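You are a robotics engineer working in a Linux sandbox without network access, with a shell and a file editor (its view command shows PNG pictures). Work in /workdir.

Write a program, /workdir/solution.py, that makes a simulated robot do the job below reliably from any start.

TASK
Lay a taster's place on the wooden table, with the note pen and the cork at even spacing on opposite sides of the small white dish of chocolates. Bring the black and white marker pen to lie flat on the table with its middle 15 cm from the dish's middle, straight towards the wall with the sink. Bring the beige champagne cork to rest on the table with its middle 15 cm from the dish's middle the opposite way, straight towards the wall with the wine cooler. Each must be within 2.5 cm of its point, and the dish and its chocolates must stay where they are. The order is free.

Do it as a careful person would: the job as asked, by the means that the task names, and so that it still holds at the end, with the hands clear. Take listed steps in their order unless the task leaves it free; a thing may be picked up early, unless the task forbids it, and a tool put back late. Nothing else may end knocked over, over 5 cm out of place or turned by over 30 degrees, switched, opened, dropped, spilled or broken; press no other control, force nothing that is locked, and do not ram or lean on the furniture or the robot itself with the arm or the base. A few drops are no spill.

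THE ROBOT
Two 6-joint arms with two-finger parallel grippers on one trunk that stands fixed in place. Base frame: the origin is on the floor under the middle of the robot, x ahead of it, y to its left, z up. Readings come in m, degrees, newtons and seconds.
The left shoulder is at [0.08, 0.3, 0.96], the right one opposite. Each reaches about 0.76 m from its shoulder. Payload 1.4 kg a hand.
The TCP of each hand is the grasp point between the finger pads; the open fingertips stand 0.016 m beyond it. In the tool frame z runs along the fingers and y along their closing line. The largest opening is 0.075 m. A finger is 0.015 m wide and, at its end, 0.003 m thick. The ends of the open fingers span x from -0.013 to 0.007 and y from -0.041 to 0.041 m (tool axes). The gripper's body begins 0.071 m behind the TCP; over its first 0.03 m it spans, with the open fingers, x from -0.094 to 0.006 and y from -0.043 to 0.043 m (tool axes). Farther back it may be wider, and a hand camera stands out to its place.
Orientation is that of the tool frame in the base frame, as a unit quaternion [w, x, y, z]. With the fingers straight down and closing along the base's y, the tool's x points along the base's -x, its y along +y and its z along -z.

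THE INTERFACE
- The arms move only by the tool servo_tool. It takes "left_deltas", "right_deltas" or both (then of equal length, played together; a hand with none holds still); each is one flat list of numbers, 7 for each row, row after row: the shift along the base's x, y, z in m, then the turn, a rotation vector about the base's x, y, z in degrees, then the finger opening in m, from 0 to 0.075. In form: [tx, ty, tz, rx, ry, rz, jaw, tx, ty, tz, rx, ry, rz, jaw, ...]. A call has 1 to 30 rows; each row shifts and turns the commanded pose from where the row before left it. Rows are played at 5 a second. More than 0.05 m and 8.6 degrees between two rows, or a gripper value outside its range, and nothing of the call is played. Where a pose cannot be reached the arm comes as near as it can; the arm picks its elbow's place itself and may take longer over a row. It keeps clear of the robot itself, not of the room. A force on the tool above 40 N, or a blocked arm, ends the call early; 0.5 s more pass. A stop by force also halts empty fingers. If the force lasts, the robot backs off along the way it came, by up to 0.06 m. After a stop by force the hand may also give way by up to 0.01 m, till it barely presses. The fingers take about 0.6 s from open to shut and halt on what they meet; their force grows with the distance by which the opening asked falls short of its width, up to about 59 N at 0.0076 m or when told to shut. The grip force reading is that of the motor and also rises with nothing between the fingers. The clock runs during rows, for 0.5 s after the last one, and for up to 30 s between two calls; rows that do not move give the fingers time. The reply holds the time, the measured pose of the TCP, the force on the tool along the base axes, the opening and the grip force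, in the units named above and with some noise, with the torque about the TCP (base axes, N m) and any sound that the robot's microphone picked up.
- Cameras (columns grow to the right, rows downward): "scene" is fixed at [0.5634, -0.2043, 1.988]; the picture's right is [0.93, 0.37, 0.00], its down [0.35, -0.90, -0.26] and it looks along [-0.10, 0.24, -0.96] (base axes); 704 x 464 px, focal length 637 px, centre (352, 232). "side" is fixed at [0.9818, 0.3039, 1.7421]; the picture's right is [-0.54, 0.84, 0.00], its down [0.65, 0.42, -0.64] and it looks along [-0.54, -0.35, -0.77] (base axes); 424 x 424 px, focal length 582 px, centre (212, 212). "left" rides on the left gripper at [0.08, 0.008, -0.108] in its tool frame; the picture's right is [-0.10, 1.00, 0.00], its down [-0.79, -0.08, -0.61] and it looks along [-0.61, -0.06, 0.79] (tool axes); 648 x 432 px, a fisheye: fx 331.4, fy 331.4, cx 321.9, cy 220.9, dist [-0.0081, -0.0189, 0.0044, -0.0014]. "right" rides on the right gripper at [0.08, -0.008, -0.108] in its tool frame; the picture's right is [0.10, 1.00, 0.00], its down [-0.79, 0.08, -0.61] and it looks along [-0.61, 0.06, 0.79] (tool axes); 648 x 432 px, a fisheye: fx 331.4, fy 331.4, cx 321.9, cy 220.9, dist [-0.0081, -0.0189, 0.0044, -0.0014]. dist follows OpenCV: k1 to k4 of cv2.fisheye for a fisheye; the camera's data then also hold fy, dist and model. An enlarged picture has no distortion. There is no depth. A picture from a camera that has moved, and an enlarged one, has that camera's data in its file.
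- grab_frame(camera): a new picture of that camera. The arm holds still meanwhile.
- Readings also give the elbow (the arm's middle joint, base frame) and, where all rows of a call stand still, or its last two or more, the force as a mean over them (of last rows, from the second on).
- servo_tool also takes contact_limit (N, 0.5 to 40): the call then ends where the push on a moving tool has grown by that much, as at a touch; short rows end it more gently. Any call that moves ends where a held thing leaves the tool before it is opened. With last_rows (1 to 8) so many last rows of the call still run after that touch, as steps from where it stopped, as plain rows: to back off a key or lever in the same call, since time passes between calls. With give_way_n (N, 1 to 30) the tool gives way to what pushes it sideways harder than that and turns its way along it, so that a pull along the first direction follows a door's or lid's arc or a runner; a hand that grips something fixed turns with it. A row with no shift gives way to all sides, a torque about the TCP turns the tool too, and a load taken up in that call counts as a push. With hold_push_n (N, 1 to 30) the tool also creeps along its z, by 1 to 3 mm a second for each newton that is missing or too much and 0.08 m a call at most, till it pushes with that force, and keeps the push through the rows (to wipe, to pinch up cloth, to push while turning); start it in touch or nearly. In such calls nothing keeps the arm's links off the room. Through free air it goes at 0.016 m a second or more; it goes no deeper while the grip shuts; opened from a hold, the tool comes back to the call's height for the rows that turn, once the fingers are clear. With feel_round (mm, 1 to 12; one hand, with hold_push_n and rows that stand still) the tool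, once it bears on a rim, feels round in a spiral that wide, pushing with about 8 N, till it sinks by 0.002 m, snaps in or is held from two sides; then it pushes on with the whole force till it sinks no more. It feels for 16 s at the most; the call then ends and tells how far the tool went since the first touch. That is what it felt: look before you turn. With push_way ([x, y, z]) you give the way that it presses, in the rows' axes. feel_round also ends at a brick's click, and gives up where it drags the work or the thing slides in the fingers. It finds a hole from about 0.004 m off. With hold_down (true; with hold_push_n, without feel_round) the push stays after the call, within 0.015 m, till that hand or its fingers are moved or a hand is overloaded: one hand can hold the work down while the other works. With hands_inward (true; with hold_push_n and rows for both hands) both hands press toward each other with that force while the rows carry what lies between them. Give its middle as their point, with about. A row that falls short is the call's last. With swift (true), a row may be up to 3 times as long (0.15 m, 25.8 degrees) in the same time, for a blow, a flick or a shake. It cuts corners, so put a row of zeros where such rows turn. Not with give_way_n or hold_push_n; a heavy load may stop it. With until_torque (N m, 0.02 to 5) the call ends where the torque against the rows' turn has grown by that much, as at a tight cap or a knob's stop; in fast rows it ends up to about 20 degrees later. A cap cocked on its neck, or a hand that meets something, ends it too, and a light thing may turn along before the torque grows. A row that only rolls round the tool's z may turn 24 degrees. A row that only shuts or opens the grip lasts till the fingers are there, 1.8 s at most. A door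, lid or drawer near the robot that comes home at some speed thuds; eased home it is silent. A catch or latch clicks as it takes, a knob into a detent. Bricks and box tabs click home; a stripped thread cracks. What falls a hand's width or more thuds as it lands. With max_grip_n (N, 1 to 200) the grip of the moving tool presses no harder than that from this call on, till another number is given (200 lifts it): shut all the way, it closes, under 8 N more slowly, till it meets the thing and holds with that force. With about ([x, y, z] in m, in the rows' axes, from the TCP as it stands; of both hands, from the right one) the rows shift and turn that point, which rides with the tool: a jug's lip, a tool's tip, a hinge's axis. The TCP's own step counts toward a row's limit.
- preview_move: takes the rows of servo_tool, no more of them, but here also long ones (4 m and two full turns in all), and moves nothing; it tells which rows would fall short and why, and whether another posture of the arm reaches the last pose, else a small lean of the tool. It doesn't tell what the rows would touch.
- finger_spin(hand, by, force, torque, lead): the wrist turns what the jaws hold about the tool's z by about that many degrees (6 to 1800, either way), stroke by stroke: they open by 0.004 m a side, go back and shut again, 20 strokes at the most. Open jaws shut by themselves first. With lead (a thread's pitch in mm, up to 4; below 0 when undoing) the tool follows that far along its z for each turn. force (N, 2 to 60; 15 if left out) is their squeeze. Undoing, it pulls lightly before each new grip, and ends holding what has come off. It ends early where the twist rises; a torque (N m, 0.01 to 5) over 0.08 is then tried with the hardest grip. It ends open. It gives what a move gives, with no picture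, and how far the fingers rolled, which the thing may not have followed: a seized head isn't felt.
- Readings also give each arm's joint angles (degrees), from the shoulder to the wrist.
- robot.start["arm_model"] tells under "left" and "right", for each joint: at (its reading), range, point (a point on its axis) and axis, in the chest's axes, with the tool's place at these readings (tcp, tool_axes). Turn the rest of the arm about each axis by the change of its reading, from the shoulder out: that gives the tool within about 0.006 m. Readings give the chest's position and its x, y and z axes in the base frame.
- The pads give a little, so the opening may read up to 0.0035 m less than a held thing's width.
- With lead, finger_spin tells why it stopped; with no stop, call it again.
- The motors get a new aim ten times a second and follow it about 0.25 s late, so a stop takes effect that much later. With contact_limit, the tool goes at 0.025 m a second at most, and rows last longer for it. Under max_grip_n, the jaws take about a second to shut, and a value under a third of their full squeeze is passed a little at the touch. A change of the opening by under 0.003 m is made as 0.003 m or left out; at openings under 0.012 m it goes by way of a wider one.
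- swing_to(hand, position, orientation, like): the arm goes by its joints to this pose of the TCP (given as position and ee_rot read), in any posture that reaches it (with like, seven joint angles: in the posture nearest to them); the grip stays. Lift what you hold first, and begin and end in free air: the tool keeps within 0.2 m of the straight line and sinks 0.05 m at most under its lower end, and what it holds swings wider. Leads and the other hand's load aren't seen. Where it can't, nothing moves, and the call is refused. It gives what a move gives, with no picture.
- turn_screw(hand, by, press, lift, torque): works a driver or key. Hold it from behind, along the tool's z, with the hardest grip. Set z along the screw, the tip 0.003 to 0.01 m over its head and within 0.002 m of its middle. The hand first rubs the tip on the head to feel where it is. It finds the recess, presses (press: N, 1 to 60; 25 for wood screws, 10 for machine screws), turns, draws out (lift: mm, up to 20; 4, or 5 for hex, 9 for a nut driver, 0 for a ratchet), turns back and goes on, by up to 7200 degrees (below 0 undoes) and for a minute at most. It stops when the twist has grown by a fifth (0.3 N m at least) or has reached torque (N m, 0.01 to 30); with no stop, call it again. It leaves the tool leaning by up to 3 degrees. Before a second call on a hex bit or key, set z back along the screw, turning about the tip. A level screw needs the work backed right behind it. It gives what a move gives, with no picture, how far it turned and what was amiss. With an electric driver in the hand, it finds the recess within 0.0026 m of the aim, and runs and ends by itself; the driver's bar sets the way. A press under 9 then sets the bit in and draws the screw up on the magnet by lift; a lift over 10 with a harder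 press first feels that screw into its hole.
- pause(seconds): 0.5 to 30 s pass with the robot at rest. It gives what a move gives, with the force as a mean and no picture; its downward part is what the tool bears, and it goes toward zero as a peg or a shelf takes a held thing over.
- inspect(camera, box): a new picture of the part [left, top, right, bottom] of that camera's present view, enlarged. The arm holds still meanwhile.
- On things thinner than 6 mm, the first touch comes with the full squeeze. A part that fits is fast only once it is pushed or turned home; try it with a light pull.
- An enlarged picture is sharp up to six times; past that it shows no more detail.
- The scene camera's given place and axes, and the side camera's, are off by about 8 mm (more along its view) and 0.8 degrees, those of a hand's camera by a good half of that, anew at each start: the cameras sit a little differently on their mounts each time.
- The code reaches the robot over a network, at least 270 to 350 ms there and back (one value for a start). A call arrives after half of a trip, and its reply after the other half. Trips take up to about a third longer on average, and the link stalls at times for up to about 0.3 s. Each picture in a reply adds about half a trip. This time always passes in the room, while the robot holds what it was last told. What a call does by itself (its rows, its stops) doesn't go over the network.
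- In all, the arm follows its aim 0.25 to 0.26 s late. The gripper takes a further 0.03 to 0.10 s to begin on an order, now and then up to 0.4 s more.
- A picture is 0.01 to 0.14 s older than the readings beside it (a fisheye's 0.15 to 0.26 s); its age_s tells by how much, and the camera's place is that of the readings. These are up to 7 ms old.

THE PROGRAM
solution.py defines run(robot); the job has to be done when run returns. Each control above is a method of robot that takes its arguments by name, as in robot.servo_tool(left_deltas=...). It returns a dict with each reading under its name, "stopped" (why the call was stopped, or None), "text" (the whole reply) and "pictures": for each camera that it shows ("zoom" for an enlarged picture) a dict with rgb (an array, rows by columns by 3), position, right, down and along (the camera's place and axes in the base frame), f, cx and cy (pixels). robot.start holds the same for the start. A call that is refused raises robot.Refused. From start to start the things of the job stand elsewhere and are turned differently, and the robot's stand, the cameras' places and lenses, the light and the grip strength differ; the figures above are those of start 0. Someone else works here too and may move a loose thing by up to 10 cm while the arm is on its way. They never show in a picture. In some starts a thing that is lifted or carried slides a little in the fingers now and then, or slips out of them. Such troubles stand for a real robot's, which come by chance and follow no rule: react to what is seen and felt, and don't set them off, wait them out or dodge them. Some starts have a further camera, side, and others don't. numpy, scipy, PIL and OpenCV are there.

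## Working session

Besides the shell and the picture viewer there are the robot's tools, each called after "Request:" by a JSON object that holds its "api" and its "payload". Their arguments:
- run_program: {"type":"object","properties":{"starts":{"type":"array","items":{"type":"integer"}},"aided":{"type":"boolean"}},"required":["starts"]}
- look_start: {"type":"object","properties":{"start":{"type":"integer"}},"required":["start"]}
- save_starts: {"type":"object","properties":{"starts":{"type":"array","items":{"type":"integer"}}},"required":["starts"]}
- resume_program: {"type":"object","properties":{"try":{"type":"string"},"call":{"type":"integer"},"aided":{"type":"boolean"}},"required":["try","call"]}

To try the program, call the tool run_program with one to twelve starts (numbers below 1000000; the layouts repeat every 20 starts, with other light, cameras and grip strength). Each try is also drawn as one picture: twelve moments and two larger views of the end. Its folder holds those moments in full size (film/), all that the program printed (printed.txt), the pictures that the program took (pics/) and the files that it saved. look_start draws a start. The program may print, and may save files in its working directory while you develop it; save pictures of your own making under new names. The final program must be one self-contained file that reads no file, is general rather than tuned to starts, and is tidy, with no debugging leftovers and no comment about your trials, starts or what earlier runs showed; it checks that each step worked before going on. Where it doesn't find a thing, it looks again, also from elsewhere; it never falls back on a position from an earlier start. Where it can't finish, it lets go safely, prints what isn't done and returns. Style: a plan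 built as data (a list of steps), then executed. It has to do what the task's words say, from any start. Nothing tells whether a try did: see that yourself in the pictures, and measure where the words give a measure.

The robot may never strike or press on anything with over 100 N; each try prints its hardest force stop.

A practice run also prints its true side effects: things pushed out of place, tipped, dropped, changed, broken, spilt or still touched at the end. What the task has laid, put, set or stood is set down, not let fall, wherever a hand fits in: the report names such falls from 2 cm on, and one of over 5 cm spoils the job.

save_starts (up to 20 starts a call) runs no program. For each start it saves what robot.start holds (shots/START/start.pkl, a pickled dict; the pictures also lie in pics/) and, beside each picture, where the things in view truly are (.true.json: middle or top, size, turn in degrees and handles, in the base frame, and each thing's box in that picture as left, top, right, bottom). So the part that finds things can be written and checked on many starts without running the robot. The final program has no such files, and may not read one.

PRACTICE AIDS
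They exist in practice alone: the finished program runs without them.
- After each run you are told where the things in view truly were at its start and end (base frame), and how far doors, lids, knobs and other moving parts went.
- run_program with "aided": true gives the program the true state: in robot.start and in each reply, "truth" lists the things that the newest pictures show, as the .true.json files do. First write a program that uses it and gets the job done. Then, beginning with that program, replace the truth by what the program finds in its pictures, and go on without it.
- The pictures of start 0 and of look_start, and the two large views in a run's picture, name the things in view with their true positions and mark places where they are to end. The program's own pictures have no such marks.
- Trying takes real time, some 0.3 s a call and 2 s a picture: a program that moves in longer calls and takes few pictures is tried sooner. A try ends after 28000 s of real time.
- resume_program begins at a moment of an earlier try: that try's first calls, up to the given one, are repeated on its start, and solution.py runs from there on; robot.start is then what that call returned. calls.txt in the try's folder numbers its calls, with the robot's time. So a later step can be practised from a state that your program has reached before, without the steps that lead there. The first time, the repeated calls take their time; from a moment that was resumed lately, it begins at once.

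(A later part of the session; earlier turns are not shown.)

Request:
{"api": "run_program", "payload": {"starts": [0]}}

```text
start 0: the program ran to its end; ended at 135 s after 133 calls; force stops 2, the hardest at 40 N; side effects: none; picture: runs/007_start0/film.png
truly, at the start (base frame, m): marker pen middle [0.538, -0.137, 0.929], turned -70.0 degrees; tasting table top [0.643, 0.05, 0.92], turned -90.0 degrees; champagne cork middle [0.525, 0.117, 0.944], turned -3.0 degrees; small dish middle [0.664, 0.022, 0.93], turned -90.0 degrees; left table drawer middle [0.515, 0.382, 0.799], slid to 0.0 (shut 0.0, open 0.34); right table drawer middle [0.514, -0.278, 0.799], slid to 0.0 (shut 0.0, open 0.34); tumbler middle [0.62, -0.63, 0.966], turned -90.0 degrees; spittoon middle [0.67, -0.46, 1.003], turned -100.0 degrees; dark chocolate middle [0.655, 0.043, 0.933], turned 109.0 degrees
truly, at the end (base frame, m): marker pen middle [0.538, -0.137, 0.929], turned -70.0 degrees; tasting table top [0.643, 0.05, 0.92], turned -90.0 degrees; champagne cork middle [0.525, 0.117, 0.944], turned -3.0 degrees; small dish middle [0.664, 0.022, 0.93], turned -90.0 degrees; dark chocolate middle [0.643, 0.013, 0.933], turned -157.0 degrees; dark chocolate middle [0.655, 0.043, 0.933], turned 109.0 degrees; dark chocolate middle [0.673, 0.001, 0.933], turned -66.0 degrees; dark chocolate middle [0.685, 0.031, 0.933], turned 23.0 degrees; white wine glass middle [0.84, 0.004, 1.026], turned -90.0 degrees; white wine glass middle [0.84, 0.107, 1.026], turned -90.0 degrees; red wine bottle middle [0.875, -0.147, 1.086], turned -152.0 degrees
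truly, parts that move: left table drawer slides from 0 (shut) to 340 (open) mm: 0 at the start, 0 to 0 on the way, 0 at the end; right table drawer slides from 0 (shut) to 340 (open) mm: 0 at the start, 0 to 0 on the way, 0 at the end
535), [0.6513, -0.1351, 0.9363, 15.5842, 45.0, 0.0], 2, np.float64(6.7))
  step hover pen
    t115.9 r n38 at [0.5525, -0.2118, 0.9741] [81.5, -2.4, -13.2] lag [48.5, -127.7, -27.7] Fz 1.1 w 0.0501 g 0.0  ['right hand out of reach, approached as far as the arm can: row 6 (row 6: joint 4 at its end (1 is at the shoulder); short by 0.016 m and 5.0 degrees)', 'stops so far: 1, the hardest at 40 N']
  step register pen
   look right pen near [0.5419, -0.14] -> None tcp [0.5525, -0.2118, 0.9741]
pen: the hand's camera doesn't show the pen where it was
    t124.0 r n56 at [0.242, -0.4564, 0.9672] [-36.8, 11.3, 0.6] lag [5.2, 20.4, -92.8] Fz 2.1 w 0.0501 g 0.1  ['stops so far: 1, the hardest at 40 N']
   look scene dish near [0.671, 0.0242] -> xy[0.6708, 0.0243] yaw76 up rise0 m2.8 tcp 
   look scene cork near [0.5308, 0.1216] -> xy[0.5313, 0.1206] yaw90 up rise0 m1.2 tcp 
   look scene pen near [0.5448, -0.1351] -> xy[0.5442, -0.1354] yaw-70 lying rise0 m6.0 tcp 
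  step choose_grip pen
   plan pen ('right', Grip(tilt=45, twist=15, lean=14, offset=0.015, opening=0.05, cost=4.9047530864197535), [0.6513, -0.1352, 0.9363, 15.5745, 45.0, 0.0], 2, np.float64(6.7))
  step hover pen
    t131.4 r n18 at [0.5013, -0.0533, 0.9355] [-47.4, 47.6, 10.7] lag [0.0, 0.0, 0.0] Fz -0.5 w 0.0501 g 0.0 stopped in row 18 (right hand): the force on the tool passed its limit at 40 N (the readings are from after the stop); the commanded pose is now the measured one ['stops so far: 2, the hardest at 40 N', 'stopped in row 18 (right hand): the force on the tool passed its limit at 40 N (the readings are from after the stop); the commanded pose is now the measured one']
pen: stopped in row 18 (right hand): the force on the tool passed its limit at 40 N (the readings are from after the stop); the commanded pose is now the measured one
    t132.9 r n19 at [0.4881, -0.0409, 1.0183] [-47.5, 47.4, 10.5] lag [251.3, 435.9, -41.7] Fz 3.3 w 0.0501 g 0.1  ['right hand out of reach, approached as far as the arm can: row 3 (row 3: joint 4 at its end (1 is at the shoulder); short by 0.008 m and 0.0 degrees)', 'stops so far: 2, the hardest at 40 N']
   look scene dish near [0.6709, 0.0242] -> xy[0.6708, 0.0242] yaw174 up rise0 m2.9 tcp 
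   look scene cork near [0.5307, 0.122] -> xy[0.5313, 0.1207] yaw85 up rise0 m1.0 tcp 
   look scene pen near [0.5441, -0.1354] -> xy[0.544, -0.1354] yaw-70 lying rise0 m8.1 tcp 
Not done: the cork is 14.9 cm from its point.
Not done: the pen is 12.7 cm from its point.
```

```bash
cd /workdir; ls; ls dev runs; wc -l dev/p*.py; cat dev/p0_head.py dev/p1_see.py
```

```text
dev
pics
runs
shots
solution.py
start0
dev:
build.sh
crops.py
mont.py
p0_head.py
p1_see.py
p2_plan.py
p3_move.py
p4_job.py
p9_debug.py
thand.py
tplan.py
tsee.py

runs:
002_start0
003_start0
007_start0
   43 dev/p0_head.py
  252 dev/p1_see.py
  222 dev/p2_plan.py
   91 dev/p3_move.py
  263 dev/p4_job.py
   23 dev/p9_debug.py
  894 total
"""Lay a taster's place: the marker pen and the cork on opposite sides of the dish of chocolates.

The fixed cameras find the three things and judge the result. A hand's own camera guides the last
centimetres of each grasp. The table is found by touch, both to pick up and to set down.
Lengths are in metres and angles in degrees, all in the base frame.
"""
from dataclasses import dataclass, replace
from itertools import product

import cv2
import numpy as np
from scipy.ndimage import median_filter
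from scipy.optimize import least_squares
from scipy.spatial import cKDTree
from scipy.spatial.transform import Rotation

# The job. The robot faces the table's long side, the sink on its right, the wine cooler on its left.
TABLE_Z = 0.92
GOAL_FROM_DISH = {"cork": np.array([0.0, 0.15]), "pen": np.array([0.0, -0.15])}
TOLERANCE = 0.025
GOOD_ENOUGH = 0.014
WORK_AREA = np.array([[0.25, -0.80], [0.90, 0.70]])
UP = np.array([0.0, 0.0, 1.0])


def heading(angle):
    """The level unit vector(s) at this angle from the base's x."""
    angle = np.radians(angle)
    return np.stack([np.cos(angle), np.sin(angle)], axis=-1)


def bearing(vector):
    return np.degrees(np.arctan2(vector[..., 1], vector[..., 0]))


def wrap(angle):
    return (angle + 180.0) % 360.0 - 180.0


def unit(vector):
    return vector / np.linalg.norm(vector, axis=-1, keepdims=True)


# ---------------------------------------------------------------------------------------- seeing

class View:
    """A picture with its camera. `pivot` is the TCP if the camera rides on a hand."""

    def __init__(self, picture, pivot=None):
        self.rgb = np.asarray(picture["rgb"], np.float32)
        self.position = np.asarray(picture["position"], float)
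        self.axes = np.array([picture["right"], picture["down"], picture["along"]], float)
        self.focal = float(picture["f"])
        self.centre = np.array([picture["cx"], picture["cy"]], float) - 0.5
        self.size = np.array(self.rgb.shape[1::-1])
        self.dist = picture["dist"] if picture.get("model") == "fisheye" else None
        self.pivot = pivot

    def _bent(self, angle):
        return angle * (1 + sum(k * angle ** (2 * i + 2) for i, k in enumerate(self.dist)))

    def pixels(self, points):
        local = (np.asarray(points) - self.position) @ self.axes.T
        if self.dist is None:
            return self.centre + self.focal * local[..., :2] / np.maximum(local[..., 2:], 1e-6)
        across = np.linalg.norm(local[..., :2], axis=-1, keepdims=True) + 1e-12
        angle = np.minimum(np.arctan2(across, local[..., 2:]), 1.5)
        return self.centre + self.focal * self._bent(angle) * local[..., :2] / across

    def rays(self, pixels):
        flat = (np.asarray(pixels, float) - self.centre) / self.focal
        across = np.linalg.norm(flat, axis=-1, keepdims=True) + 1e-12
        angles = np.linspace(0, 1.5, 300)
        angle = np.arctan(across) if self.dist is None else np.interp(across, self._bent(angles), angles)
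        return np.concatenate([np.sin(angle) * flat / across, np.cos(angle)], axis=-1) @ self.axes

    def on_level(self, rays, height):
        """Where these rays come down to this height over the table."""
        return self.position + rays * (self.position[2] - TABLE_Z - height) / np.maximum(-rays[..., 2:], 1e-3)

    def shows(self, points):
        pixels = self.pixels(points)
        return np.all((pixels >= 0) & (pixels <= self.size - 1), axis=-1)

    def colours(self, points):
        pixels = np.clip(np.rint(self.pixels(points)), 0, self.size - 1).astype(int)
        return self.rgb[pixels[..., 1], pixels[..., 0]]


@dataclass
class Shape:
    """The bright part of a thing as surface points, about the spot on the table under its middle.

    With `normals`, only the points that face the camera show. `doubt` is added to the misfit.
    """
    points: np.ndarray
    height: float
    lying: bool = False
    doubt: float = 0.0
    normals: np.ndarray = None


def revolved(profile):
    """Points of a body of revolution about z, from (z, radius) pairs."""
    ring = heading(np.arange(0, 360, 10))
    return np.concatenate([np.column_stack([radius * ring, np.full(len(ring), z)]) for z, radius in profile])


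def laid(points, pitch=0.0):
    """The same points with their axis along x, raised by `pitch`."""
    return Rotation.from_euler("y", 90 - pitch, degrees=True).apply(points)


CORK_PROFILE = [(-0.024, 0.012), (-0.022, 0.0133), (0.006, 0.0158), (0.017, 0.0158), (0.024, 0.0095)]
BARREL = revolved([(-0.0597, 0.0083), (0.017, 0.0083)])
SHAPES = {
    "dish": [Shape(revolved([(0.0, 0.04), (0.019, 0.0705)]), 0.019)],
    "cork": [Shape(revolved(CORK_PROFILE) + 0.024 * UP, 0.026),
             Shape(revolved(CORK_PROFILE[2:]) + 0.024 * UP, 0.038, doubt=3.0),
             Shape(laid(revolved(CORK_PROFILE), 5.0) + 0.0152 * UP, 0.015, lying=True, doubt=3.0)],
    "pen": [Shape(laid(BARREL) + 0.009 * UP, 0.009, lying=True, normals=laid(unit(BARREL * [1, 1, 0])))],
}
OUTLINE_WAYS = heading(np.arange(0, 360, 11.25))


@dataclass
class Sight:
    """A thing as seen: its middle, the way its cap or head points if it lies, and how well it fits.

    `rise` is how much higher the table seems to a hand's camera than the arm's readings have it.
    """
    xy: np.ndarray
    yaw: float
    lying: bool
    rise: float
    misfit: float

    def local(self, along, across, height):
        """Base-frame points from offsets along and across the thing and over the table."""
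        along, across = np.broadcast_arrays(along, across)
        xy = self.xy + along[..., None] * heading(self.yaw) + across[..., None] * heading(self.yaw + 90)
        return np.concatenate([xy, np.full(along.shape + (1,), TABLE_Z + self.rise + height)], axis=-1)


def whiteness(rgb):
    return rgb.min(axis=-1)


def orangeness(rgb):
    red, green, blue = np.moveaxis(rgb, -1, 0)
    return np.where(green > 0.45 * red, red - blue, 0)


def blobs(view, name):
    """Outlines (pixels) and mean colours of patches of the thing's colour that stand out all round."""
    score = cv2.GaussianBlur((orangeness if name == "cork" else whiteness)(view.rgb), (0, 0), 0.7)
    levels = range(45, 136, 10) if name == "cork" else range(75, 226, 25)
    brush = np.ones((3, 3), np.uint8)
    for level in levels:
        mask = cv2.morphologyEx((score > level).astype(np.uint8), cv2.MORPH_CLOSE, brush)
        for outline in cv2.findContours(mask, cv2.RETR_EXTERNAL, cv2.CHAIN_APPROX_NONE)[0]:
            left, top, width, height = cv2.boundingRect(outline)
            area = cv2.contourArea(outline)
            cut_off = min(left, top) < 1 or np.any(np.array([left + width, top + height]) >= view.size)
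            if area < 30 or cut_off or area < 0.7 * cv2.contourArea(cv2.convexHull(outline)):
                continue
            gap = 2 + int(0.04 * np.sqrt(area))
            left, top = max(left - 2 * gap, 0), max(top - 2 * gap, 0)
            window = np.s_[top:top + height + 4 * gap, left:left + width + 4 * gap]
            inside = cv2.drawContours(np.zeros_like(mask[window]), [outline], -1, 1, -1, offset=(-left, -top))
            ring = cv2.dilate(inside, brush, iterations=2 * gap) > cv2.dilate(inside, brush, iterations=gap)
            lit = (inside > 0) & (mask[window] > 0)
            if np.percentile(score[window][ring], 65) < 0.62 * np.median(score[window][lit]):
                yield outline[:, 0], np.median(view.rgb[window][lit], axis=0)


def fit_shape(view, rays, shape):
    """Move the shape over the table till its outline meets the one that these rays touch.

    A hand's camera is not quite where it is read, so for it the table may also rise and slope a
    little about the TCP. Returns None if the outline is of another size altogether.
    """
    middle = unit(rays.mean(axis=0))
    side = unit(np.cross(middle, view.axes[1]))
    plane = np.array([side, np.cross(middle, side)])
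    spot = view.on_level(middle, shape.height)
    distance = np.linalg.norm(spot - view.position)
    pixel = distance / view.focal
    noise = np.hypot(0.0005, 0.3 * pixel)
    on_hand = view.pivot is not None
    pivot = view.pivot if on_hand else spot
    slack = np.array([0.006, 0.06, 0.06]) * (1.0 if on_hand else 0.01)

    def extent(ways):
        flat = distance * (ways @ plane.T) / (ways @ middle)[:, None]
        return (flat @ OUTLINE_WAYS.T).max(axis=0)

    def placed(state):
        turn = Rotation.from_rotvec(state[2] * UP)
        rise, *slope = state[4:] * slack
        points = turn.apply(shape.points) + [state[0], state[1], TABLE_Z + rise]
        if shape.normals is not None:
            points = points[np.sum(turn.apply(shape.normals) * unit(view.position - points), axis=1) > -0.05]
        return Rotation.from_rotvec([*slope, 0]).apply(points - pivot) + pivot

    def residuals(state):
        error = extent(placed(state) - view.position) + state[3] * pixel - seen
        return np.concatenate([0.5 * error / noise, state[3:]])

    seen = extent(rays) + 0.5 * pixel
    long_way = np.linalg.eigh(np.cov(view.on_level(rays, shape.height)[:, :2].T))[1][:, 1]
    fits = []
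    for yaw in bearing(long_way) + np.array([0, 180] if shape.lying and shape.normals is None else [0]):
        start = np.array([*(spot[:2] - shape.points[:, 0].mean() * heading(yaw)), np.radians(yaw), 0, 0, 0, 0])
        if 0.7 < seen.mean() / extent(placed(start) - view.position).mean() < 1.4:
            fits.append(least_squares(residuals, start, x_scale=[0.002, 0.002, 0.1, 1, 1, 1, 1],
                                      loss="soft_l1", ftol=1e-3, max_nfev=20))
    if not fits:
        return None
    best = min(fits, key=lambda fit: fit.cost)
    return Sight(best.x[:2], wrap(np.degrees(best.x[2])), shape.lying, best.x[4] * slack[0], best.cost + shape.doubt)


def capped(view, barrel):
    """The pen whose white barrel this is, turned so that its yaw points to the black cap, or None."""
    def cap_contrast(pen):
        along = np.linspace(0.030, 0.062, 12)[:, None]
        strips = [np.median(view.colours(pen.local(along, np.array(across), 0.012)).reshape(-1, 3), axis=0) + 8
                  for across in ([-0.005, -0.002, 0.002, 0.005], [0.018, 0.022], [-0.018, -0.022])]
        greyness = [np.log(colour[2] / colour[0]) for colour in strips]
        return greyness[0] - np.mean(greyness[1:])

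    turned = replace(barrel, xy=barrel.xy - 0.0427 * heading(barrel.yaw), yaw=wrap(barrel.yaw + 180))
    other, pen = sorted([barrel, turned], key=cap_contrast)
    return pen if cap_contrast(pen) > max(0.06, cap_contrast(other) + 0.04) else None


def holds_chocolates(view, dish):
    along, across = np.meshgrid(*[np.linspace(-0.035, 0.035, 15)] * 2)
    rim = 0.058 * heading(np.arange(0, 360, 15))
    china = np.median(whiteness(view.colours(dish.local(rim[:, 0], rim[:, 1], 0.016))))
    return 0.12 < np.mean(whiteness(view.colours(dish.local(along, across, 0.015))) < 0.6 * china) < 0.7


def find(view, name, near=None, within=0.05, worst=12.0):
    """The places in this picture that look like the named thing, the best first."""
    found = []
    for outline, (red, green, blue) in blobs(view, name):
        rays = view.rays(outline)
        spot = view.on_level(unit(rays.mean(axis=0)), SHAPES[name][0].height)[:2]
        in_colour = 0.55 * red < green < 1.03 * red if name == "cork" else blue > 0.65 * red
        in_place = np.all((spot > WORK_AREA[0]) & (spot < WORK_AREA[1]))
        if not (in_colour and in_place) or near is not None and np.linalg.norm(spot - near) > within + 0.03:
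            continue
        for shape in SHAPES[name]:
            sight = fit_shape(view, rays, shape)
            if sight and sight.misfit < worst and name == "pen":
                sight = capped(view, sight)
            if sight and sight.misfit < worst and (name != "dish" or holds_chocolates(view, sight)):
                found.append(sight)
    places = []
    for sight in sorted(found, key=lambda sight: sight.misfit):
        if all(np.linalg.norm(sight.xy - other.xy) > 0.03 for other in places):
            places.append(sight)
    return [sight for sight in places if near is None or np.linalg.norm(sight.xy - near) < within]


def clutter_in(view, things):
    """Spots on the table, other than these things, that don't look like bare wood."""
    xs, ys = (np.arange(low, high, 0.008) for low, high in WORK_AREA.T)
    grid = np.stack([*np.meshgrid(xs, ys, indexing="ij"), np.full((len(xs), len(ys)), TABLE_Z + 0.02)], axis=-1)
    colours = np.log(cv2.GaussianBlur(view.colours(grid), (0, 0), 0.7) + 8)
    tone = np.stack([colours.mean(axis=-1), colours[..., 0] - colours[..., 2]], axis=-1)
    from_dish = np.linalg.norm(grid[..., :2] - things["dish"].xy, axis=-1)
    wood = np.median(tone[(from_dish > 0.09) & (from_dish < 0.18) & view.shows(grid)], axis=0)
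    wood = median_filter(np.clip(tone, wood - [0.3, 0.12], wood + [0.3, 0.12]), size=(21, 21, 1))
    bare = np.all(np.abs(tone - wood) < [0.45, 0.28], axis=-1) & view.shows(grid)
    on_table = np.cumsum(cv2.erode(bare.astype(np.uint8), np.ones((7, 3))), axis=0) > 0
    other = cv2.morphologyEx((on_table & ~bare & view.shows(grid)).astype(np.uint8), cv2.MORPH_OPEN, np.ones((2, 2)))
    spots = grid[other > 0][:, :2]
    for name, thing in things.items():
        for x, y, radius, _ in footprint(name, thing):
            spots = spots[np.linalg.norm(spots - [x, y], axis=1) > radius + 0.025]
    return spots


def footprint(name, thing):
    """Upright cylinders (x, y, radius, height) that cover the thing."""
    if name == "pen":
        return [(*(thing.xy + along * heading(thing.yaw)), 0.013, 0.02) for along in np.linspace(-0.056, 0.056, 7)]
    if name == "cork":
        return [(*thing.xy, 0.026, 0.032) if thing.lying else (*thing.xy, 0.016, 0.048)]
    return [(*thing.xy, 0.072, 0.024)]
```

```bash
cd /workdir; cat dev/p2_plan.py dev/p3_move.py
```

```text
# -------------------------------------------------------------------------------------- planning
# A pose is [x, y, z, facing, tilt, lean]. From straight down, the fingers tilt towards `facing`,
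# with the hand's camera underneath and behind them, and lean to the left of it.

SHOULDER_AXIS = {"left": np.array([0.06, 0.3]), "right": np.array([0.06, -0.3])}
SHOULDER_OUT, SHOULDER_Z = 0.02, 0.96
UPPER_ARM, FOREARM, WRIST_LINK, ELBOW_OFFSET = 0.264, 0.2522, 0.0737, 13.74
WRIST_IN_TOOL = np.array([-0.0437, 0.0, -0.1663])
LONGEST_STRETCH = 0.513
FINGERS_DOWN = Rotation.from_matrix(np.diag([-1.0, 1.0, -1.0]))
WIDEST = 0.075
CARRY_LIFT = 0.035
FEEL_FROM = 0.02


def attitude(poses):
    return Rotation.from_euler("ZXY", poses[..., [3, 5, 4]] * [1, 1, -1], degrees=True) * FINGERS_DOWN


def shifted(poses, up=0.0, back=0.0):
    poses = np.array(poses, float)
    poses[..., :2] -= back * heading(poses[..., 3])
    poses[..., 2] += up
    return poses


def between(start, end, stride=0.02, turn=5.0):
    """Evenly spaced poses after `start`, up to `end`."""
    change = end - start
    change[3] = wrap(change[3])
    count = int(np.ceil(max(np.linalg.norm(change[:3]) / stride, np.linalg.norm(change[3:]) / turn, 1)))
    return start + np.linspace(0, 1, count + 1)[1:, None] * change


def reach(side, poses):
    """For each pose, the distance from shoulder to wrist, and whether the joints allow it."""
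    axes = attitude(poses).as_matrix()
    wrist = poses[:, :3] + axes @ WRIST_IN_TOOL
    outward = unit(wrist[:, :2] - SHOULDER_AXIS[side])
    pitch = np.arctan2(np.sum(axes[:, :2, 2] * outward, axis=1), axes[:, 2, 2]) % (2 * np.pi)
    out = np.linalg.norm(wrist[:, :2] - SHOULDER_AXIS[side], axis=1) - SHOULDER_OUT - WRIST_LINK * np.sin(pitch)
    up = wrist[:, 2] - SHOULDER_Z - WRIST_LINK * np.cos(pitch)
    stretch = np.hypot(out, up)
    bend = np.arccos(np.clip((stretch ** 2 - UPPER_ARM ** 2 - FOREARM ** 2) / (2 * UPPER_ARM * FOREARM), -1, 1))
    shoulder = np.arctan2(out, up) - np.arctan2(FOREARM * np.sin(bend), UPPER_ARM + FOREARM * np.cos(bend))
    wrist_bend = np.degrees(pitch - shoulder - bend) - ELBOW_OFFSET
    yaw_axis = np.column_stack([-np.cos(pitch)[:, None] * outward, np.sin(pitch)])
    roll = np.degrees(np.arccos(np.clip(-np.sum(axes[:, :, 0] * yaw_axis, axis=1), -1, 1)))
    return stretch, (stretch < LONGEST_STRETCH) & (np.degrees(bend) < 150) & (np.abs(wrist_bend) < 84) & (roll < 112)


def hand_balls(opening):
    """Balls (x, y, z, radius) in the tool frame that cover the hand; the last is its camera."""
    finger = [(0.0, 0.002, 0.008, 0.008), (-0.005, 0.008, -0.02, 0.014), (-0.012, 0.016, -0.055, 0.02),
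              (-0.045, 0.016, -0.065, 0.02)]
    return np.array([(x, sign * (opening / 2 + y), z, radius) for x, y, z, radius in finger for sign in (-1, 1)]
                    + [(-0.044, 0, -0.095, 0.05), (-0.06, 0, -0.17, 0.06), (0.04, 0, -0.115, 0.012),
                       (0.08, 0, -0.108, 0.02)])


def excess(amount, scale):
    return (np.maximum(amount, 0) / scale) ** 2


class Room:
    """What a hand has to keep clear of while it moves the named thing."""

    def __init__(self, name, things, clutter):
        self.rise = things[name].rise
        self.posts = np.array([post for other, thing in things.items() if other != name
                               for post in footprint(other, thing)]
                              + [(*axis, 0.06, 0.15) for axis in SHOULDER_AXIS.values()])
        self.clutter = cKDTree(np.concatenate([clutter, [[9.0, 9.0]]]))

    def _aside(self, xy):
        return np.linalg.norm(xy[..., None, :] - self.posts[:, :2], axis=-1) - self.posts[:, 2]

    def hand_cost(self, side, poses, opening):
        """Small for an easy pose; grows near the limits of reach and clearance; infinite beyond them."""
        balls = hand_balls(opening)
        points = poses[:, None, :3] + np.einsum("nij,bj->nbi", attitude(poses).as_matrix(), balls[:, :3])
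        heights = points[..., 2] - TABLE_Z - self.rise
        gaps = np.hypot(np.maximum(self._aside(points[..., :2]), 0),
                        np.maximum(heights[..., None] - self.posts[:, 3], 0))
        gap = (gaps.min(axis=2) - balls[:, 3]).min(axis=1)
        to_clutter = np.hypot(self.clutter.query(points[..., :2])[0], np.maximum(heights - 0.1, 0)) - balls[:, 3]
        stretch, possible = reach(side, poses)
        cost = (excess(stretch - 0.495, 0.012) + excess(0.04 - heights[:, -1], 0.008) + excess(0.035 - gap, 0.015)
                + excess(0.03 - to_clutter.min(axis=1), 0.025))
        return np.where(possible & (gap > 0.004) & (heights[:, -1] > 0.021), cost, np.inf)

    def load_cost(self, name, poses, ahead):
        """The same for the carried thing, which is kept from passing over anything."""
        along, radius = (np.linspace(-0.058, 0.058, 5), 0.01) if name == "pen" else (np.zeros(1), 0.02)
        points = poses[:, None, :2] + (ahead + along)[:, None] * heading(poses[:, None, 3])
        gap = self._aside(points).min(axis=(1, 2)) - radius
        to_clutter = self.clutter.query(points)[0].min(axis=1) - radius
        return np.where(gap > 0.004, excess(0.04 - gap, 0.02) + excess(0.02 - to_clutter, 0.025), np.inf)


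@dataclass
class Grip:
    """How a thing is taken: `twist` from its yaw, and `offset` short of its middle."""
    tilt: float
    twist: float
    lean: float
    offset: float
    opening: float
    cost: float

    @property
    def ahead(self):
        """How far the held thing's middle is in front of the TCP."""
        return self.offset + 0.003

    def height(self, thing, lean=0.0):
        """The TCP's height: level with a standing cork's head, else with the fingertips on the table."""
        tilt, lean = np.radians([self.tilt, lean])
        tips = (0.016 * np.cos(tilt) + 0.007 * np.sin(tilt)) * np.cos(lean) + (self.opening / 2) * abs(np.sin(lean))
        return TABLE_Z + thing.rise + (tips if thing.lying else 0.037)

    def pose(self, thing):
        facing = thing.yaw + self.twist
        held = thing.xy - self.offset * heading(thing.yaw) * np.sign(np.cos(np.radians(self.twist)))
        z = self.height(thing, self.lean)
        aside = (z - TABLE_Z - thing.rise - 0.009) * np.tan(np.radians(self.lean))
        xy = held - (self.ahead - self.offset) * heading(facing) - aside * heading(facing + 90)
        return np.array([*xy, z, wrap(facing), self.tilt, self.lean])


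def grips_for(name, thing):
    if not thing.lying:
        return [Grip(tilt, twist, 0, 0, WIDEST, ((tilt - 40) / 20) ** 2)
                for tilt, twist in product((30, 35, 40, 45, 50, 53, 56, 58, 60), range(-180, 180, 10))]
    if name == "cork":
        return [Grip(tilt, way + twist, 0, 0, WIDEST, ((tilt - 30) / 20) ** 2 + (twist / 12) ** 2 + way % 180 / 45)
                for tilt, way, twist in product((20, 30, 40, 45, 50), (0, 90, 180, 270), range(-40, 41, 10))]
    return [Grip(tilt, way + twist, lean, offset, 0.04 + abs(twist) / 1500,
                 ((tilt - 30) / 20) ** 2 + (twist / 12) ** 2 + (lean / 9) ** 2 + (offset / 0.025) ** 2 + way / 90)
            for tilt, way, twist, lean, offset in product((20, 30, 35, 40, 45, 50), (0, 180), range(-45, 46, 15),
                                                          range(-21, 22, 7), (0, 0.015, 0.03, 0.04))]


def hovers(thing, poses):
    """The far and the near pose from which the hand's camera aims this grasp."""
    if thing.lying:
        return shifted(poses, 0.06, 0.05), shifted(poses, 0.025)
    return shifted(poses, 0.06, 0.07), shifted(poses, 0.032, 0.032)


@dataclass
class Transfer:
    """One pick and place: the arm, its grip, the poses to carry through, and the pose to set down at."""
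    side: str
    grip: Grip
    route: list
    place: np.ndarray
    cost: float


def place_options(name, side, thing, grip, goal, room):
    """Poses and costs for setting the thing down: at the goal, a little short of it, or part of the way."""
    outward = unit(goal - SHOULDER_AXIS[side])
    spots = [(goal - short * outward, (short / 0.005) ** 2) for short in (0, 0.004, 0.008, 0.012, 0.016)]
    if np.linalg.norm(goal - thing.xy) > 0.06:
        spots += [(thing.xy + part * (goal - thing.xy), 40 - 10 * part) for part in (0.25, 0.5, 0.75)]
    poses, costs = [], []
    for (spot, cost), swerve in product(spots, range(-60, 61, 10)):
        facing = bearing(spot - SHOULDER_AXIS[side]) + swerve
        poses.append([*(spot - grip.ahead * heading(facing)), grip.height(thing), facing, grip.tilt, 0])
        costs.append(cost + (swerve / 40) ** 2)
    poses = np.array(poses)
    strain = np.maximum(*(room.hand_cost(side, shifted(poses, up), grip.opening) for up in (0, FEEL_FROM)))
    return poses, costs + strain + room.load_cost(name, poses, grip.ahead)


def route_to(name, side, grip, start, place, room):
    """The cheapest way to carry the thing from `start` to just over `place`, and its cost."""
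    last = [shifted(place, CARRY_LIFT, 0.02), shifted(place, FEEL_FROM)]
    turned = np.concatenate([start[:3], place[3:]])
    detours = [[], [turned]] + [[shifted(place, CARRY_LIFT, back)] for back in (0.08, 0.14, 0.2)]
    detours += [[shifted(turned, 0, back), shifted(place, CARRY_LIFT, 0.2)] for back in (0, 0.06)]

    def cost(route):
        poses = np.concatenate([between(a, b) for a, b in zip([start] + route, route[:-1])])
        strain = room.hand_cost(side, poses, 0.03) + room.load_cost(name, poses, grip.ahead)
        return 0.5 * strain.max() + 0.03 * len(poses)

    return min(((detour + last, cost(detour + last)) for detour in detours), key=lambda option: option[1])


def plan_transfer(name, things, clutter, sides=("left", "right"), grips=None):
    """The easiest transfer of the named thing to its goal, or None."""
    thing, goal = things[name], things["dish"].xy + GOAL_FROM_DISH[name]
    room = Room(name, things, clutter)
    grips = grips or grips_for(name, thing)
    picks = np.array([grip.pose(thing) for grip in grips])
    widest = max(grip.opening for grip in grips)
    options = []
    for side in sides:
        stages = [picks, shifted(picks, CARRY_LIFT), *hovers(thing, picks)]
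        swerve = wrap(picks[:, 3] - bearing(thing.xy - SHOULDER_AXIS[side]))
        costs = np.max([room.hand_cost(side, poses, widest) for poses in stages], axis=0) + (swerve / 70) ** 2
        places = {}
        for grip, pick, cost in zip(grips, picks, costs):
            if np.isfinite(cost):
                hold = grip.tilt, grip.offset
                if hold not in places:
                    places[hold] = place_options(name, side, thing, grip, goal, room)
                poses, place_costs = places[hold]
                options += [(grip.cost + cost + place_costs[i], side, grip, pick, poses[i])
                            for i in np.argsort(place_costs)[:2] if np.isfinite(place_costs[i])]
    best = None
    for rank, (cost, side, grip, pick, place) in enumerate(sorted(options, key=lambda option: option[0])[:150]):
        if best and (rank > 20 or cost > best.cost):
            break
        route, route_cost = route_to(name, side, grip, shifted(pick, CARRY_LIFT), place, room)
        if cost + route_cost < (best.cost if best else np.inf):
            best = Transfer(side, grip, route, place, cost + route_cost)
    return best


# ---------------------------------------------------------------------------------------- moving

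class Trouble(Exception):
    """A step did not work; the message says what was seen or felt."""


class Arm:
    """One arm. It keeps the commanded pose (`aim`), which the soft joints trail by up to a centimetre."""

    def __init__(self, robot, side):
        self.robot, self.side = robot, side
        self.reading = robot.start
        self.aim = self.pose
        self.jaw = WIDEST

    def read(self, name):
        return self.reading[f"{self.side}_{name}"]

    @property
    def pose(self):
        turn = Rotation.from_quat(np.roll(self.read("ee_rot"), -1)) * FINGERS_DOWN.inv()
        facing, lean, tilt = turn.as_euler("ZXY", degrees=True)
        return np.array([*self.read("position"), facing, -tilt, lean])

    @property
    def push(self):
        """The upward force on the hand, friction included."""
        return self.reading.get(f"{self.side}_mean force", self.read("wrist_force"))[2]

    def play(self, poses, **options):
        """Command these poses, one a row."""
        poses = np.vstack([self.aim, *poses])
        turns = attitude(poses)
        rows = np.column_stack([np.diff(poses[:, :3], axis=0), (turns[1:] * turns[:-1].inv()).as_rotvec(degrees=True),
                                np.full(len(poses) - 1, self.jaw)]).round(6)
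        for first in range(0, len(rows), 30):
            deltas = {f"{self.side}_deltas": rows[first:first + 30].ravel().tolist()}
            self.reading = self.robot.servo_tool(**deltas, **options)
            if self.reading["stopped"]:
                self.aim = self.pose
                raise Trouble(self.reading["stopped"])
        self.aim = poses[-1]

    def travel(self, *route, stride=0.025):
        self.play(np.concatenate([between(a, b, stride) for a, b in zip([self.aim, *route], route)]))

    def settle(self, target, tolerance=0.003):
        """Make up for what the arm trails, as far as its reach allows."""
        for _ in range(3):
            error = target - self.pose
            error[3] = wrap(error[3])
            if np.linalg.norm(error[:3]) < tolerance:
                return
            if np.linalg.norm(error[:3]) > 0.03:
                raise Trouble(f"the {self.side} hand stopped {np.linalg.norm(error[:3]):.3f} m from its aim")
            aim = self.aim + 0.85 * error
            while reach(self.side, aim[None])[0][0] > LONGEST_STRETCH + 0.001:
                aim = shifted(aim, back=0.001)
            self.play([aim])

    def go(self, *route, stride=0.025):
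        self.travel(*route, stride=stride)
        self.settle(route[-1])

    def set_jaw(self, opening, sink=0.0, **options):
        """Work the fingers, meanwhile sinking by `sink`."""
        self.jaw = opening
        self.play([shifted(self.aim, -sink * min(row / 4, 1)) for row in range(1, 8)], **options)

    def feel_down(self, expected):
        """Sink in small steps till the hand stands on something near the expected height, then ease off.

        Joint friction also holds the hand and raises the force, above all just after a change of
        direction. So a touch counts only once the hand has been sinking freely and then stands.
        """
        top = self.pose[2]
        free_push, stood = None, 0
        while self.pose[2] > expected - 0.02 and stood < 10:
            before = self.pose[2]
            step = 0.006 if before > expected + 0.014 else 0.003
            self.play([shifted(self.aim, -step)] * 3)
            stood = stood + 1 if before - self.pose[2] < 0.001 else 0
            if not stood and top - self.pose[2] > 0.004 and (free_push is None or before - self.pose[2] > 0.6 * step):
                free_push = self.push
            needed = 4.0 if self.pose[2] < expected + 0.01 else 8.0
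            if stood >= 2 and self.push > (12.0 if free_push is None else free_push + needed):
                self.play([shifted(self.aim, 0.002 * min(stood, 4))])
                return
        raise Trouble("no table was felt where it should be")
```

```bash
cd /workdir; cat dev/p4_job.py dev/p9_debug.py dev/build.sh
```

```text
# --------------------------------------------------------------------------------------- the job

HALF_SIZE = {"dish": 0.075, "pen": 0.07, "cork": 0.025}
HELD_WIDTH = {"pen": (0.011, 0.026), "cork": (0.017, 0.052)}
GRIP_FORCE = 30
TRAVEL_Z = 1.06
MOST_TRIES = 7


def park_pose(side, swing=45.0, out=0.25, z=TRAVEL_Z, tilt=10.0):
    facing = swing if side == "left" else -swing
    return np.array([*(SHOULDER_AXIS[side] + out * heading(facing)), z, facing, tilt, 0.0])


class Job:
    def __init__(self, robot):
        self.robot = robot
        self.arms = {side: Arm(robot, side) for side in SHOULDER_AXIS}
        self.fixed = {name: View(robot.start["pictures"][name]) for name in ("scene", "side")
                      if name in robot.start["pictures"]}
        self.things = None                  # as the fixed cameras see them; None when out of date
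        self.clutter = np.zeros((0, 2))
        self.bias = np.zeros(2)             # from the fixed cameras' places to the arms' readings
        self.tries = dict.fromkeys(GOAL_FROM_DISH, 0)
        self.name = self.transfer = self.sight = None

    # Looking

    def picture(self, camera, box=None):
        pivot = self.arms[camera].pose[:3] if camera in self.arms else None
        if box is None:
            return View(self.robot.grab_frame(camera=camera)["pictures"][camera], pivot)
        return View(self.robot.inspect(camera=camera, box=box)["pictures"]["zoom"], pivot)

    def look_closely(self, camera, view, name, near, within):
        """The thing in an enlarged picture of the part of this view round `near`, or None."""
        ring = near + (HALF_SIZE[name] + within + 0.01) * heading(np.arange(0, 360, 20))
        pixels = view.pixels(np.concatenate([np.column_stack([ring, np.full(len(ring), TABLE_Z + height)])
                                             for height in (-0.01, 0.055)]))
        low, high = np.maximum(pixels.min(axis=0), 0), np.minimum(pixels.max(axis=0), view.size)
        if np.any(high - low < 16):
            return None
        zoom = self.picture(camera, [int(edge) for edge in (*low, *high)])
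        return next(iter(find(zoom, name, near, within)), None)

    def look_for(self, camera, view, name):
        for candidate in find(view, name, worst=30)[:4]:
            sight = self.look_closely(camera, view, name, candidate.xy, 0.025)
            if sight:
                return sight
        return None

    def vantages(self):
        """Cameras to look through, the arms being moved in between for other views."""
        yield from self.fixed
        for swing in (85, 10):
            for side, arm in self.arms.items():
                arm.travel(park_pose(side, swing, 0.21))
            yield from self.fixed
        for side, arm in self.arms.items():
            for swing in (-30, 0, 30):
                arm.travel(park_pose(side, swing, 0.27, 1.12))
                yield side
            arm.travel(park_pose(side))

    def survey(self):
        """Find the three things, unless nothing has been handled since they were last seen."""
        if self.things is not None:
            return
        things = {}
        for camera in self.vantages():
            view = self.picture(camera)
            seen = {name: sight for name in SHAPES if (sight := self.look_for(camera, view, name))}
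            shifts = [things[name].xy - seen[name].xy for name in seen if name in things]
            shift = np.median(shifts, axis=0) if shifts else 0
            things = {**{name: replace(sight, xy=sight.xy + shift, rise=0.0) for name, sight in seen.items()}, **things}
            if camera == "scene" and "dish" in seen:
                self.clutter = clutter_in(view, things)
            if len(things) == len(SHAPES):
                break
        self.things = things
        self.park()

    def miss(self, name):
        """How far the thing is from its point; infinite if that can't be seen."""
        if name not in self.things or "dish" not in self.things:
            return np.inf
        return np.linalg.norm(self.things[name].xy - self.things["dish"].xy - GOAL_FROM_DISH[name])

    def look_from_hand(self, within):
        side = self.transfer.side
        view = self.picture(side)
        sight = self.look_closely(side, view, self.name, self.sight.xy, within)
        sight = sight or next(iter(find(view, self.name, self.sight.xy, within)), None)
        if sight is None:
            raise Trouble(f"the hand's camera doesn't show the {self.name} where it was")
        if not sight.lying and not self.sight.lying:
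            sight.yaw = self.sight.yaw
        return sight

    # The steps of one transfer

    @property
    def arm(self):
        return self.arms[self.transfer.side]

    def plan(self, sides=("left", "right")):
        things = {name: replace(thing, xy=thing.xy + self.bias) for name, thing in self.things.items()}
        transfer = plan_transfer(self.name, {**things, self.name: self.sight}, self.clutter + self.bias, sides)
        if transfer is None:
            raise Trouble(f"there is no clear way to take the {self.name} to its point")
        self.transfer = transfer

    def choose_grip(self):
        thing = self.things[self.name]
        self.sight = replace(thing, xy=thing.xy + self.bias)
        self.plan()

    def hover(self):
        """Go to the far hover, by way of the height at which the whole hand is clear of the table's things."""
        far = hovers(self.sight, self.transfer.grip.pose(self.sight))[0]
        self.arm.jaw = self.transfer.grip.opening
        change = far - self.arm.pose
        if np.linalg.norm(change[:2]) > 0.05 or abs(wrap(change[3])) > 25:
            high = [shifted(pose, max(TRAVEL_Z - pose[2], 0), back) for pose, back in ((self.arm.pose, 0), (far, 0.02))]
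            self.arm.travel(*high, far, stride=0.035)
        else:
            self.arm.travel(far)

    def register(self):
        """See the thing from the hand, tie the fixed cameras' places to the arm's, and plan again."""
        sight = self.look_from_hand(0.06)
        known = self.things[self.name]
        fresh = self.look_closely("scene", self.fixed["scene"], self.name, sight.xy - self.bias, 0.045)
        if fresh is None and np.linalg.norm(sight.xy - known.xy - self.bias) > 0.03 and self.tries[self.name] % 2:
            raise Trouble(f"the {self.name} is not where it was seen")
        self.bias = sight.xy - (fresh or known).xy
        self.sight = sight
        self.plan([self.transfer.side])

    def home_in(self):
        """From the near hover, look and correct till the fingers are in line with the thing."""
        for _ in range(4):
            self.arm.go(hovers(self.sight, self.transfer.grip.pose(self.sight))[1])
            last, self.sight = self.sight, self.look_from_hand(0.04)
            if self.sight.lying != last.lying or abs(wrap(self.sight.yaw - last.yaw)) > 25:
                raise Trouble(f"the {self.name} doesn't lie as it did")
            if np.linalg.norm(self.sight.xy - last.xy) > 0.02:
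                raise Trouble(f"the {self.name} is not where it was seen")
            if np.linalg.norm(self.sight.xy - last.xy) < 0.005:
                return
        raise Trouble(f"the hand doesn't come in line with the {self.name}")

    def grasp(self):
        grip, arm = self.transfer.grip, self.arm
        pick = grip.pose(self.sight)
        if self.sight.lying:
            arm.go(hovers(self.sight, pick)[1])
            arm.feel_down(pick[2])
        else:
            arm.go(pick, stride=0.012)
        narrowing = (grip.opening - 2 * SHAPES[self.name][0].height) / 2
        arm.set_jaw(0.0, narrowing * abs(np.sin(np.radians(grip.lean))), max_grip_n=GRIP_FORCE)
        self.check_hold()

    def check_hold(self):
        least, most = HELD_WIDTH[self.name]
        if not least < self.arm.read("gripper_width") < most:
            raise Trouble(f"the fingers stand {self.arm.read('gripper_width'):.3f} m apart: that is not the {self.name}")

    def lift(self):
        self.arm.go(shifted(self.transfer.grip.pose(self.sight), CARRY_LIFT), stride=0.012)
        self.check_hold()

    def carry(self):
        """Carry the thing to just over its point, as the dish now gives it."""
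        dish = self.look_closely("scene", self.fixed["scene"], "dish", self.things["dish"].xy, 0.12)
        if dish:
            self.things["dish"] = dish
        things = {name: replace(thing, xy=thing.xy + self.bias) for name, thing in self.things.items()}
        transfer = plan_transfer(self.name, {**things, self.name: self.sight}, self.clutter + self.bias,
                                 [self.transfer.side], [self.transfer.grip])
        self.transfer = transfer or self.transfer
        self.arm.go(*self.transfer.route, stride=0.018)
        self.check_hold()

    def set_down(self):
        self.arm.feel_down(self.transfer.place[2])

    def let_go(self):
        self.arm.set_jaw(min(self.arm.read("gripper_width") + 0.024, WIDEST))
        self.arm.travel(shifted(self.arm.pose, 0.05, 0.0 if self.sight.lying else 0.03), stride=0.012)

    # The steps of the plan

    def park(self):
        """Draw both hands up and back, out of the cameras' way."""
        for side, arm in self.arms.items():
            if np.linalg.norm(arm.aim[:3] - park_pose(side)[:3]) > 0.02:
                rise = max(TRAVEL_Z - arm.pose[2], 0)
                arm.travel(shifted(arm.pose, rise, min(rise, 0.03)), park_pose(side), stride=0.035)

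    def recover(self):
        """After trouble: set down whatever is still held, and draw back."""
        if self.transfer and self.arm.jaw == 0:
            steps = [self.set_down, self.let_go] if self.arm.read("gripper_width") > 0.008 else [self.let_go]
            for step in steps:
                try:
                    step()
                except Trouble as trouble:
                    print(f"{self.name}: {trouble}")

    def bring(self, name):
        """Transfer the thing, again if need be, till it is seen at its point."""
        while self.tries[name] < MOST_TRIES:
            self.survey()
            if self.miss(name) < (GOOD_ENOUGH if self.tries[name] < 3 else 0.8 * TOLERANCE):
                return
            self.tries[name] += 1
            self.name, self.transfer = name, None
            if np.isinf(self.miss(name)):
                self.things = None
                self.tries[name] += 2
                continue
            try:
                for step in TRANSFER:
                    step(self)
            except Trouble as trouble:
                print(f"{name}: {trouble}")
                self.recover()
            self.things = None
            self.park()

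    def report(self):
        self.survey()
        for name in GOAL_FROM_DISH:
            miss = self.miss(name)
            if np.isinf(miss):
                print(f"Not done: the {name} or the dish can't be seen.")
            else:
                print(f"{'Done' if miss < TOLERANCE else 'Not done'}: the {name} is {100 * miss:.1f} cm from its point.")


TRANSFER = [Job.choose_grip, Job.hover, Job.register, Job.hover, Job.home_in, Job.grasp, Job.lift, Job.carry,
            Job.set_down, Job.let_go]

PLAN = [
    ("clear the view", Job.park, ()),
    ("place the cork", Job.bring, ("cork",)),
    ("place the pen", Job.bring, ("pen",)),
    ("check the cork", Job.bring, ("cork",)),
    ("check the pen", Job.bring, ("pen",)),
    ("report", Job.report, ()),
]


def run(robot):
    job = Job(robot)
    for title, step, arguments in PLAN:
        try:
            step(job, *arguments)
        except (Trouble, robot.Refused) as trouble:
            print(f"Could not {title}: {trouble}")


# ---- development logging (not part of the final program)
def _f(a): return np.round(np.asarray(a, float), 4).tolist()
def _s(s): return None if s is None else f"xy{_f(s.xy)} yaw{s.yaw:.0f} {'lying' if s.lying else 'up'} rise{s.rise*1000:.0f} m{s.misfit:.1f}"
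_play = Arm.play
def play(self, poses, **o):
    try: _play(self, poses, **o)
    finally:
        p = self.pose
        print(f"    t{self.reading['t']} {self.side[0]} n{len(poses)} at {_f(p[:3])} {np.round(p[3:],1).tolist()} lag {np.round((p-self.aim)[:3]*1000,1).tolist()} Fz {self.push} w {self.read('gripper_width')} g {self.read('grasp_force')}", self.reading['stopped'] or '', [l for l in self.reading['text'].split('\n') if not l.startswith(('left_','right_','t:','chest','left joints','right joints'))] or '')
Arm.play = play
_lc = Job.look_closely
def lc(self, camera, view, name, near, within):
    s = _lc(self, camera, view, name, near, within); print('   look', camera, name, 'near', _f(near), '->', _s(s), 'tcp', _f(self.arms[camera].pose[:3]) if camera in self.arms else ''); return s
Job.look_closely = lc
_pt = plan_transfer
def plan_transfer(name, things, *a):
    t = _pt(name, things, *a); print('   plan', name, None if t is None else (t.side, t.grip, _f(t.place), len(t.route), round(t.cost, 1))); return t
def _w(f):
    def g(job): print('  step', f.__name__, job.name); return f(job)
    return g
TRANSFER = [_w(f) for f in TRANSFER]
#!/bin/bash
cd /workdir/dev; cat p0_head.py p1_see.py p2_plan.py p3_move.py p4_job.py $@ > ../solution.py; python3 -c "import ast;ast.parse(open('/workdir/solution.py').read())"; wc -l ../solution.py
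```

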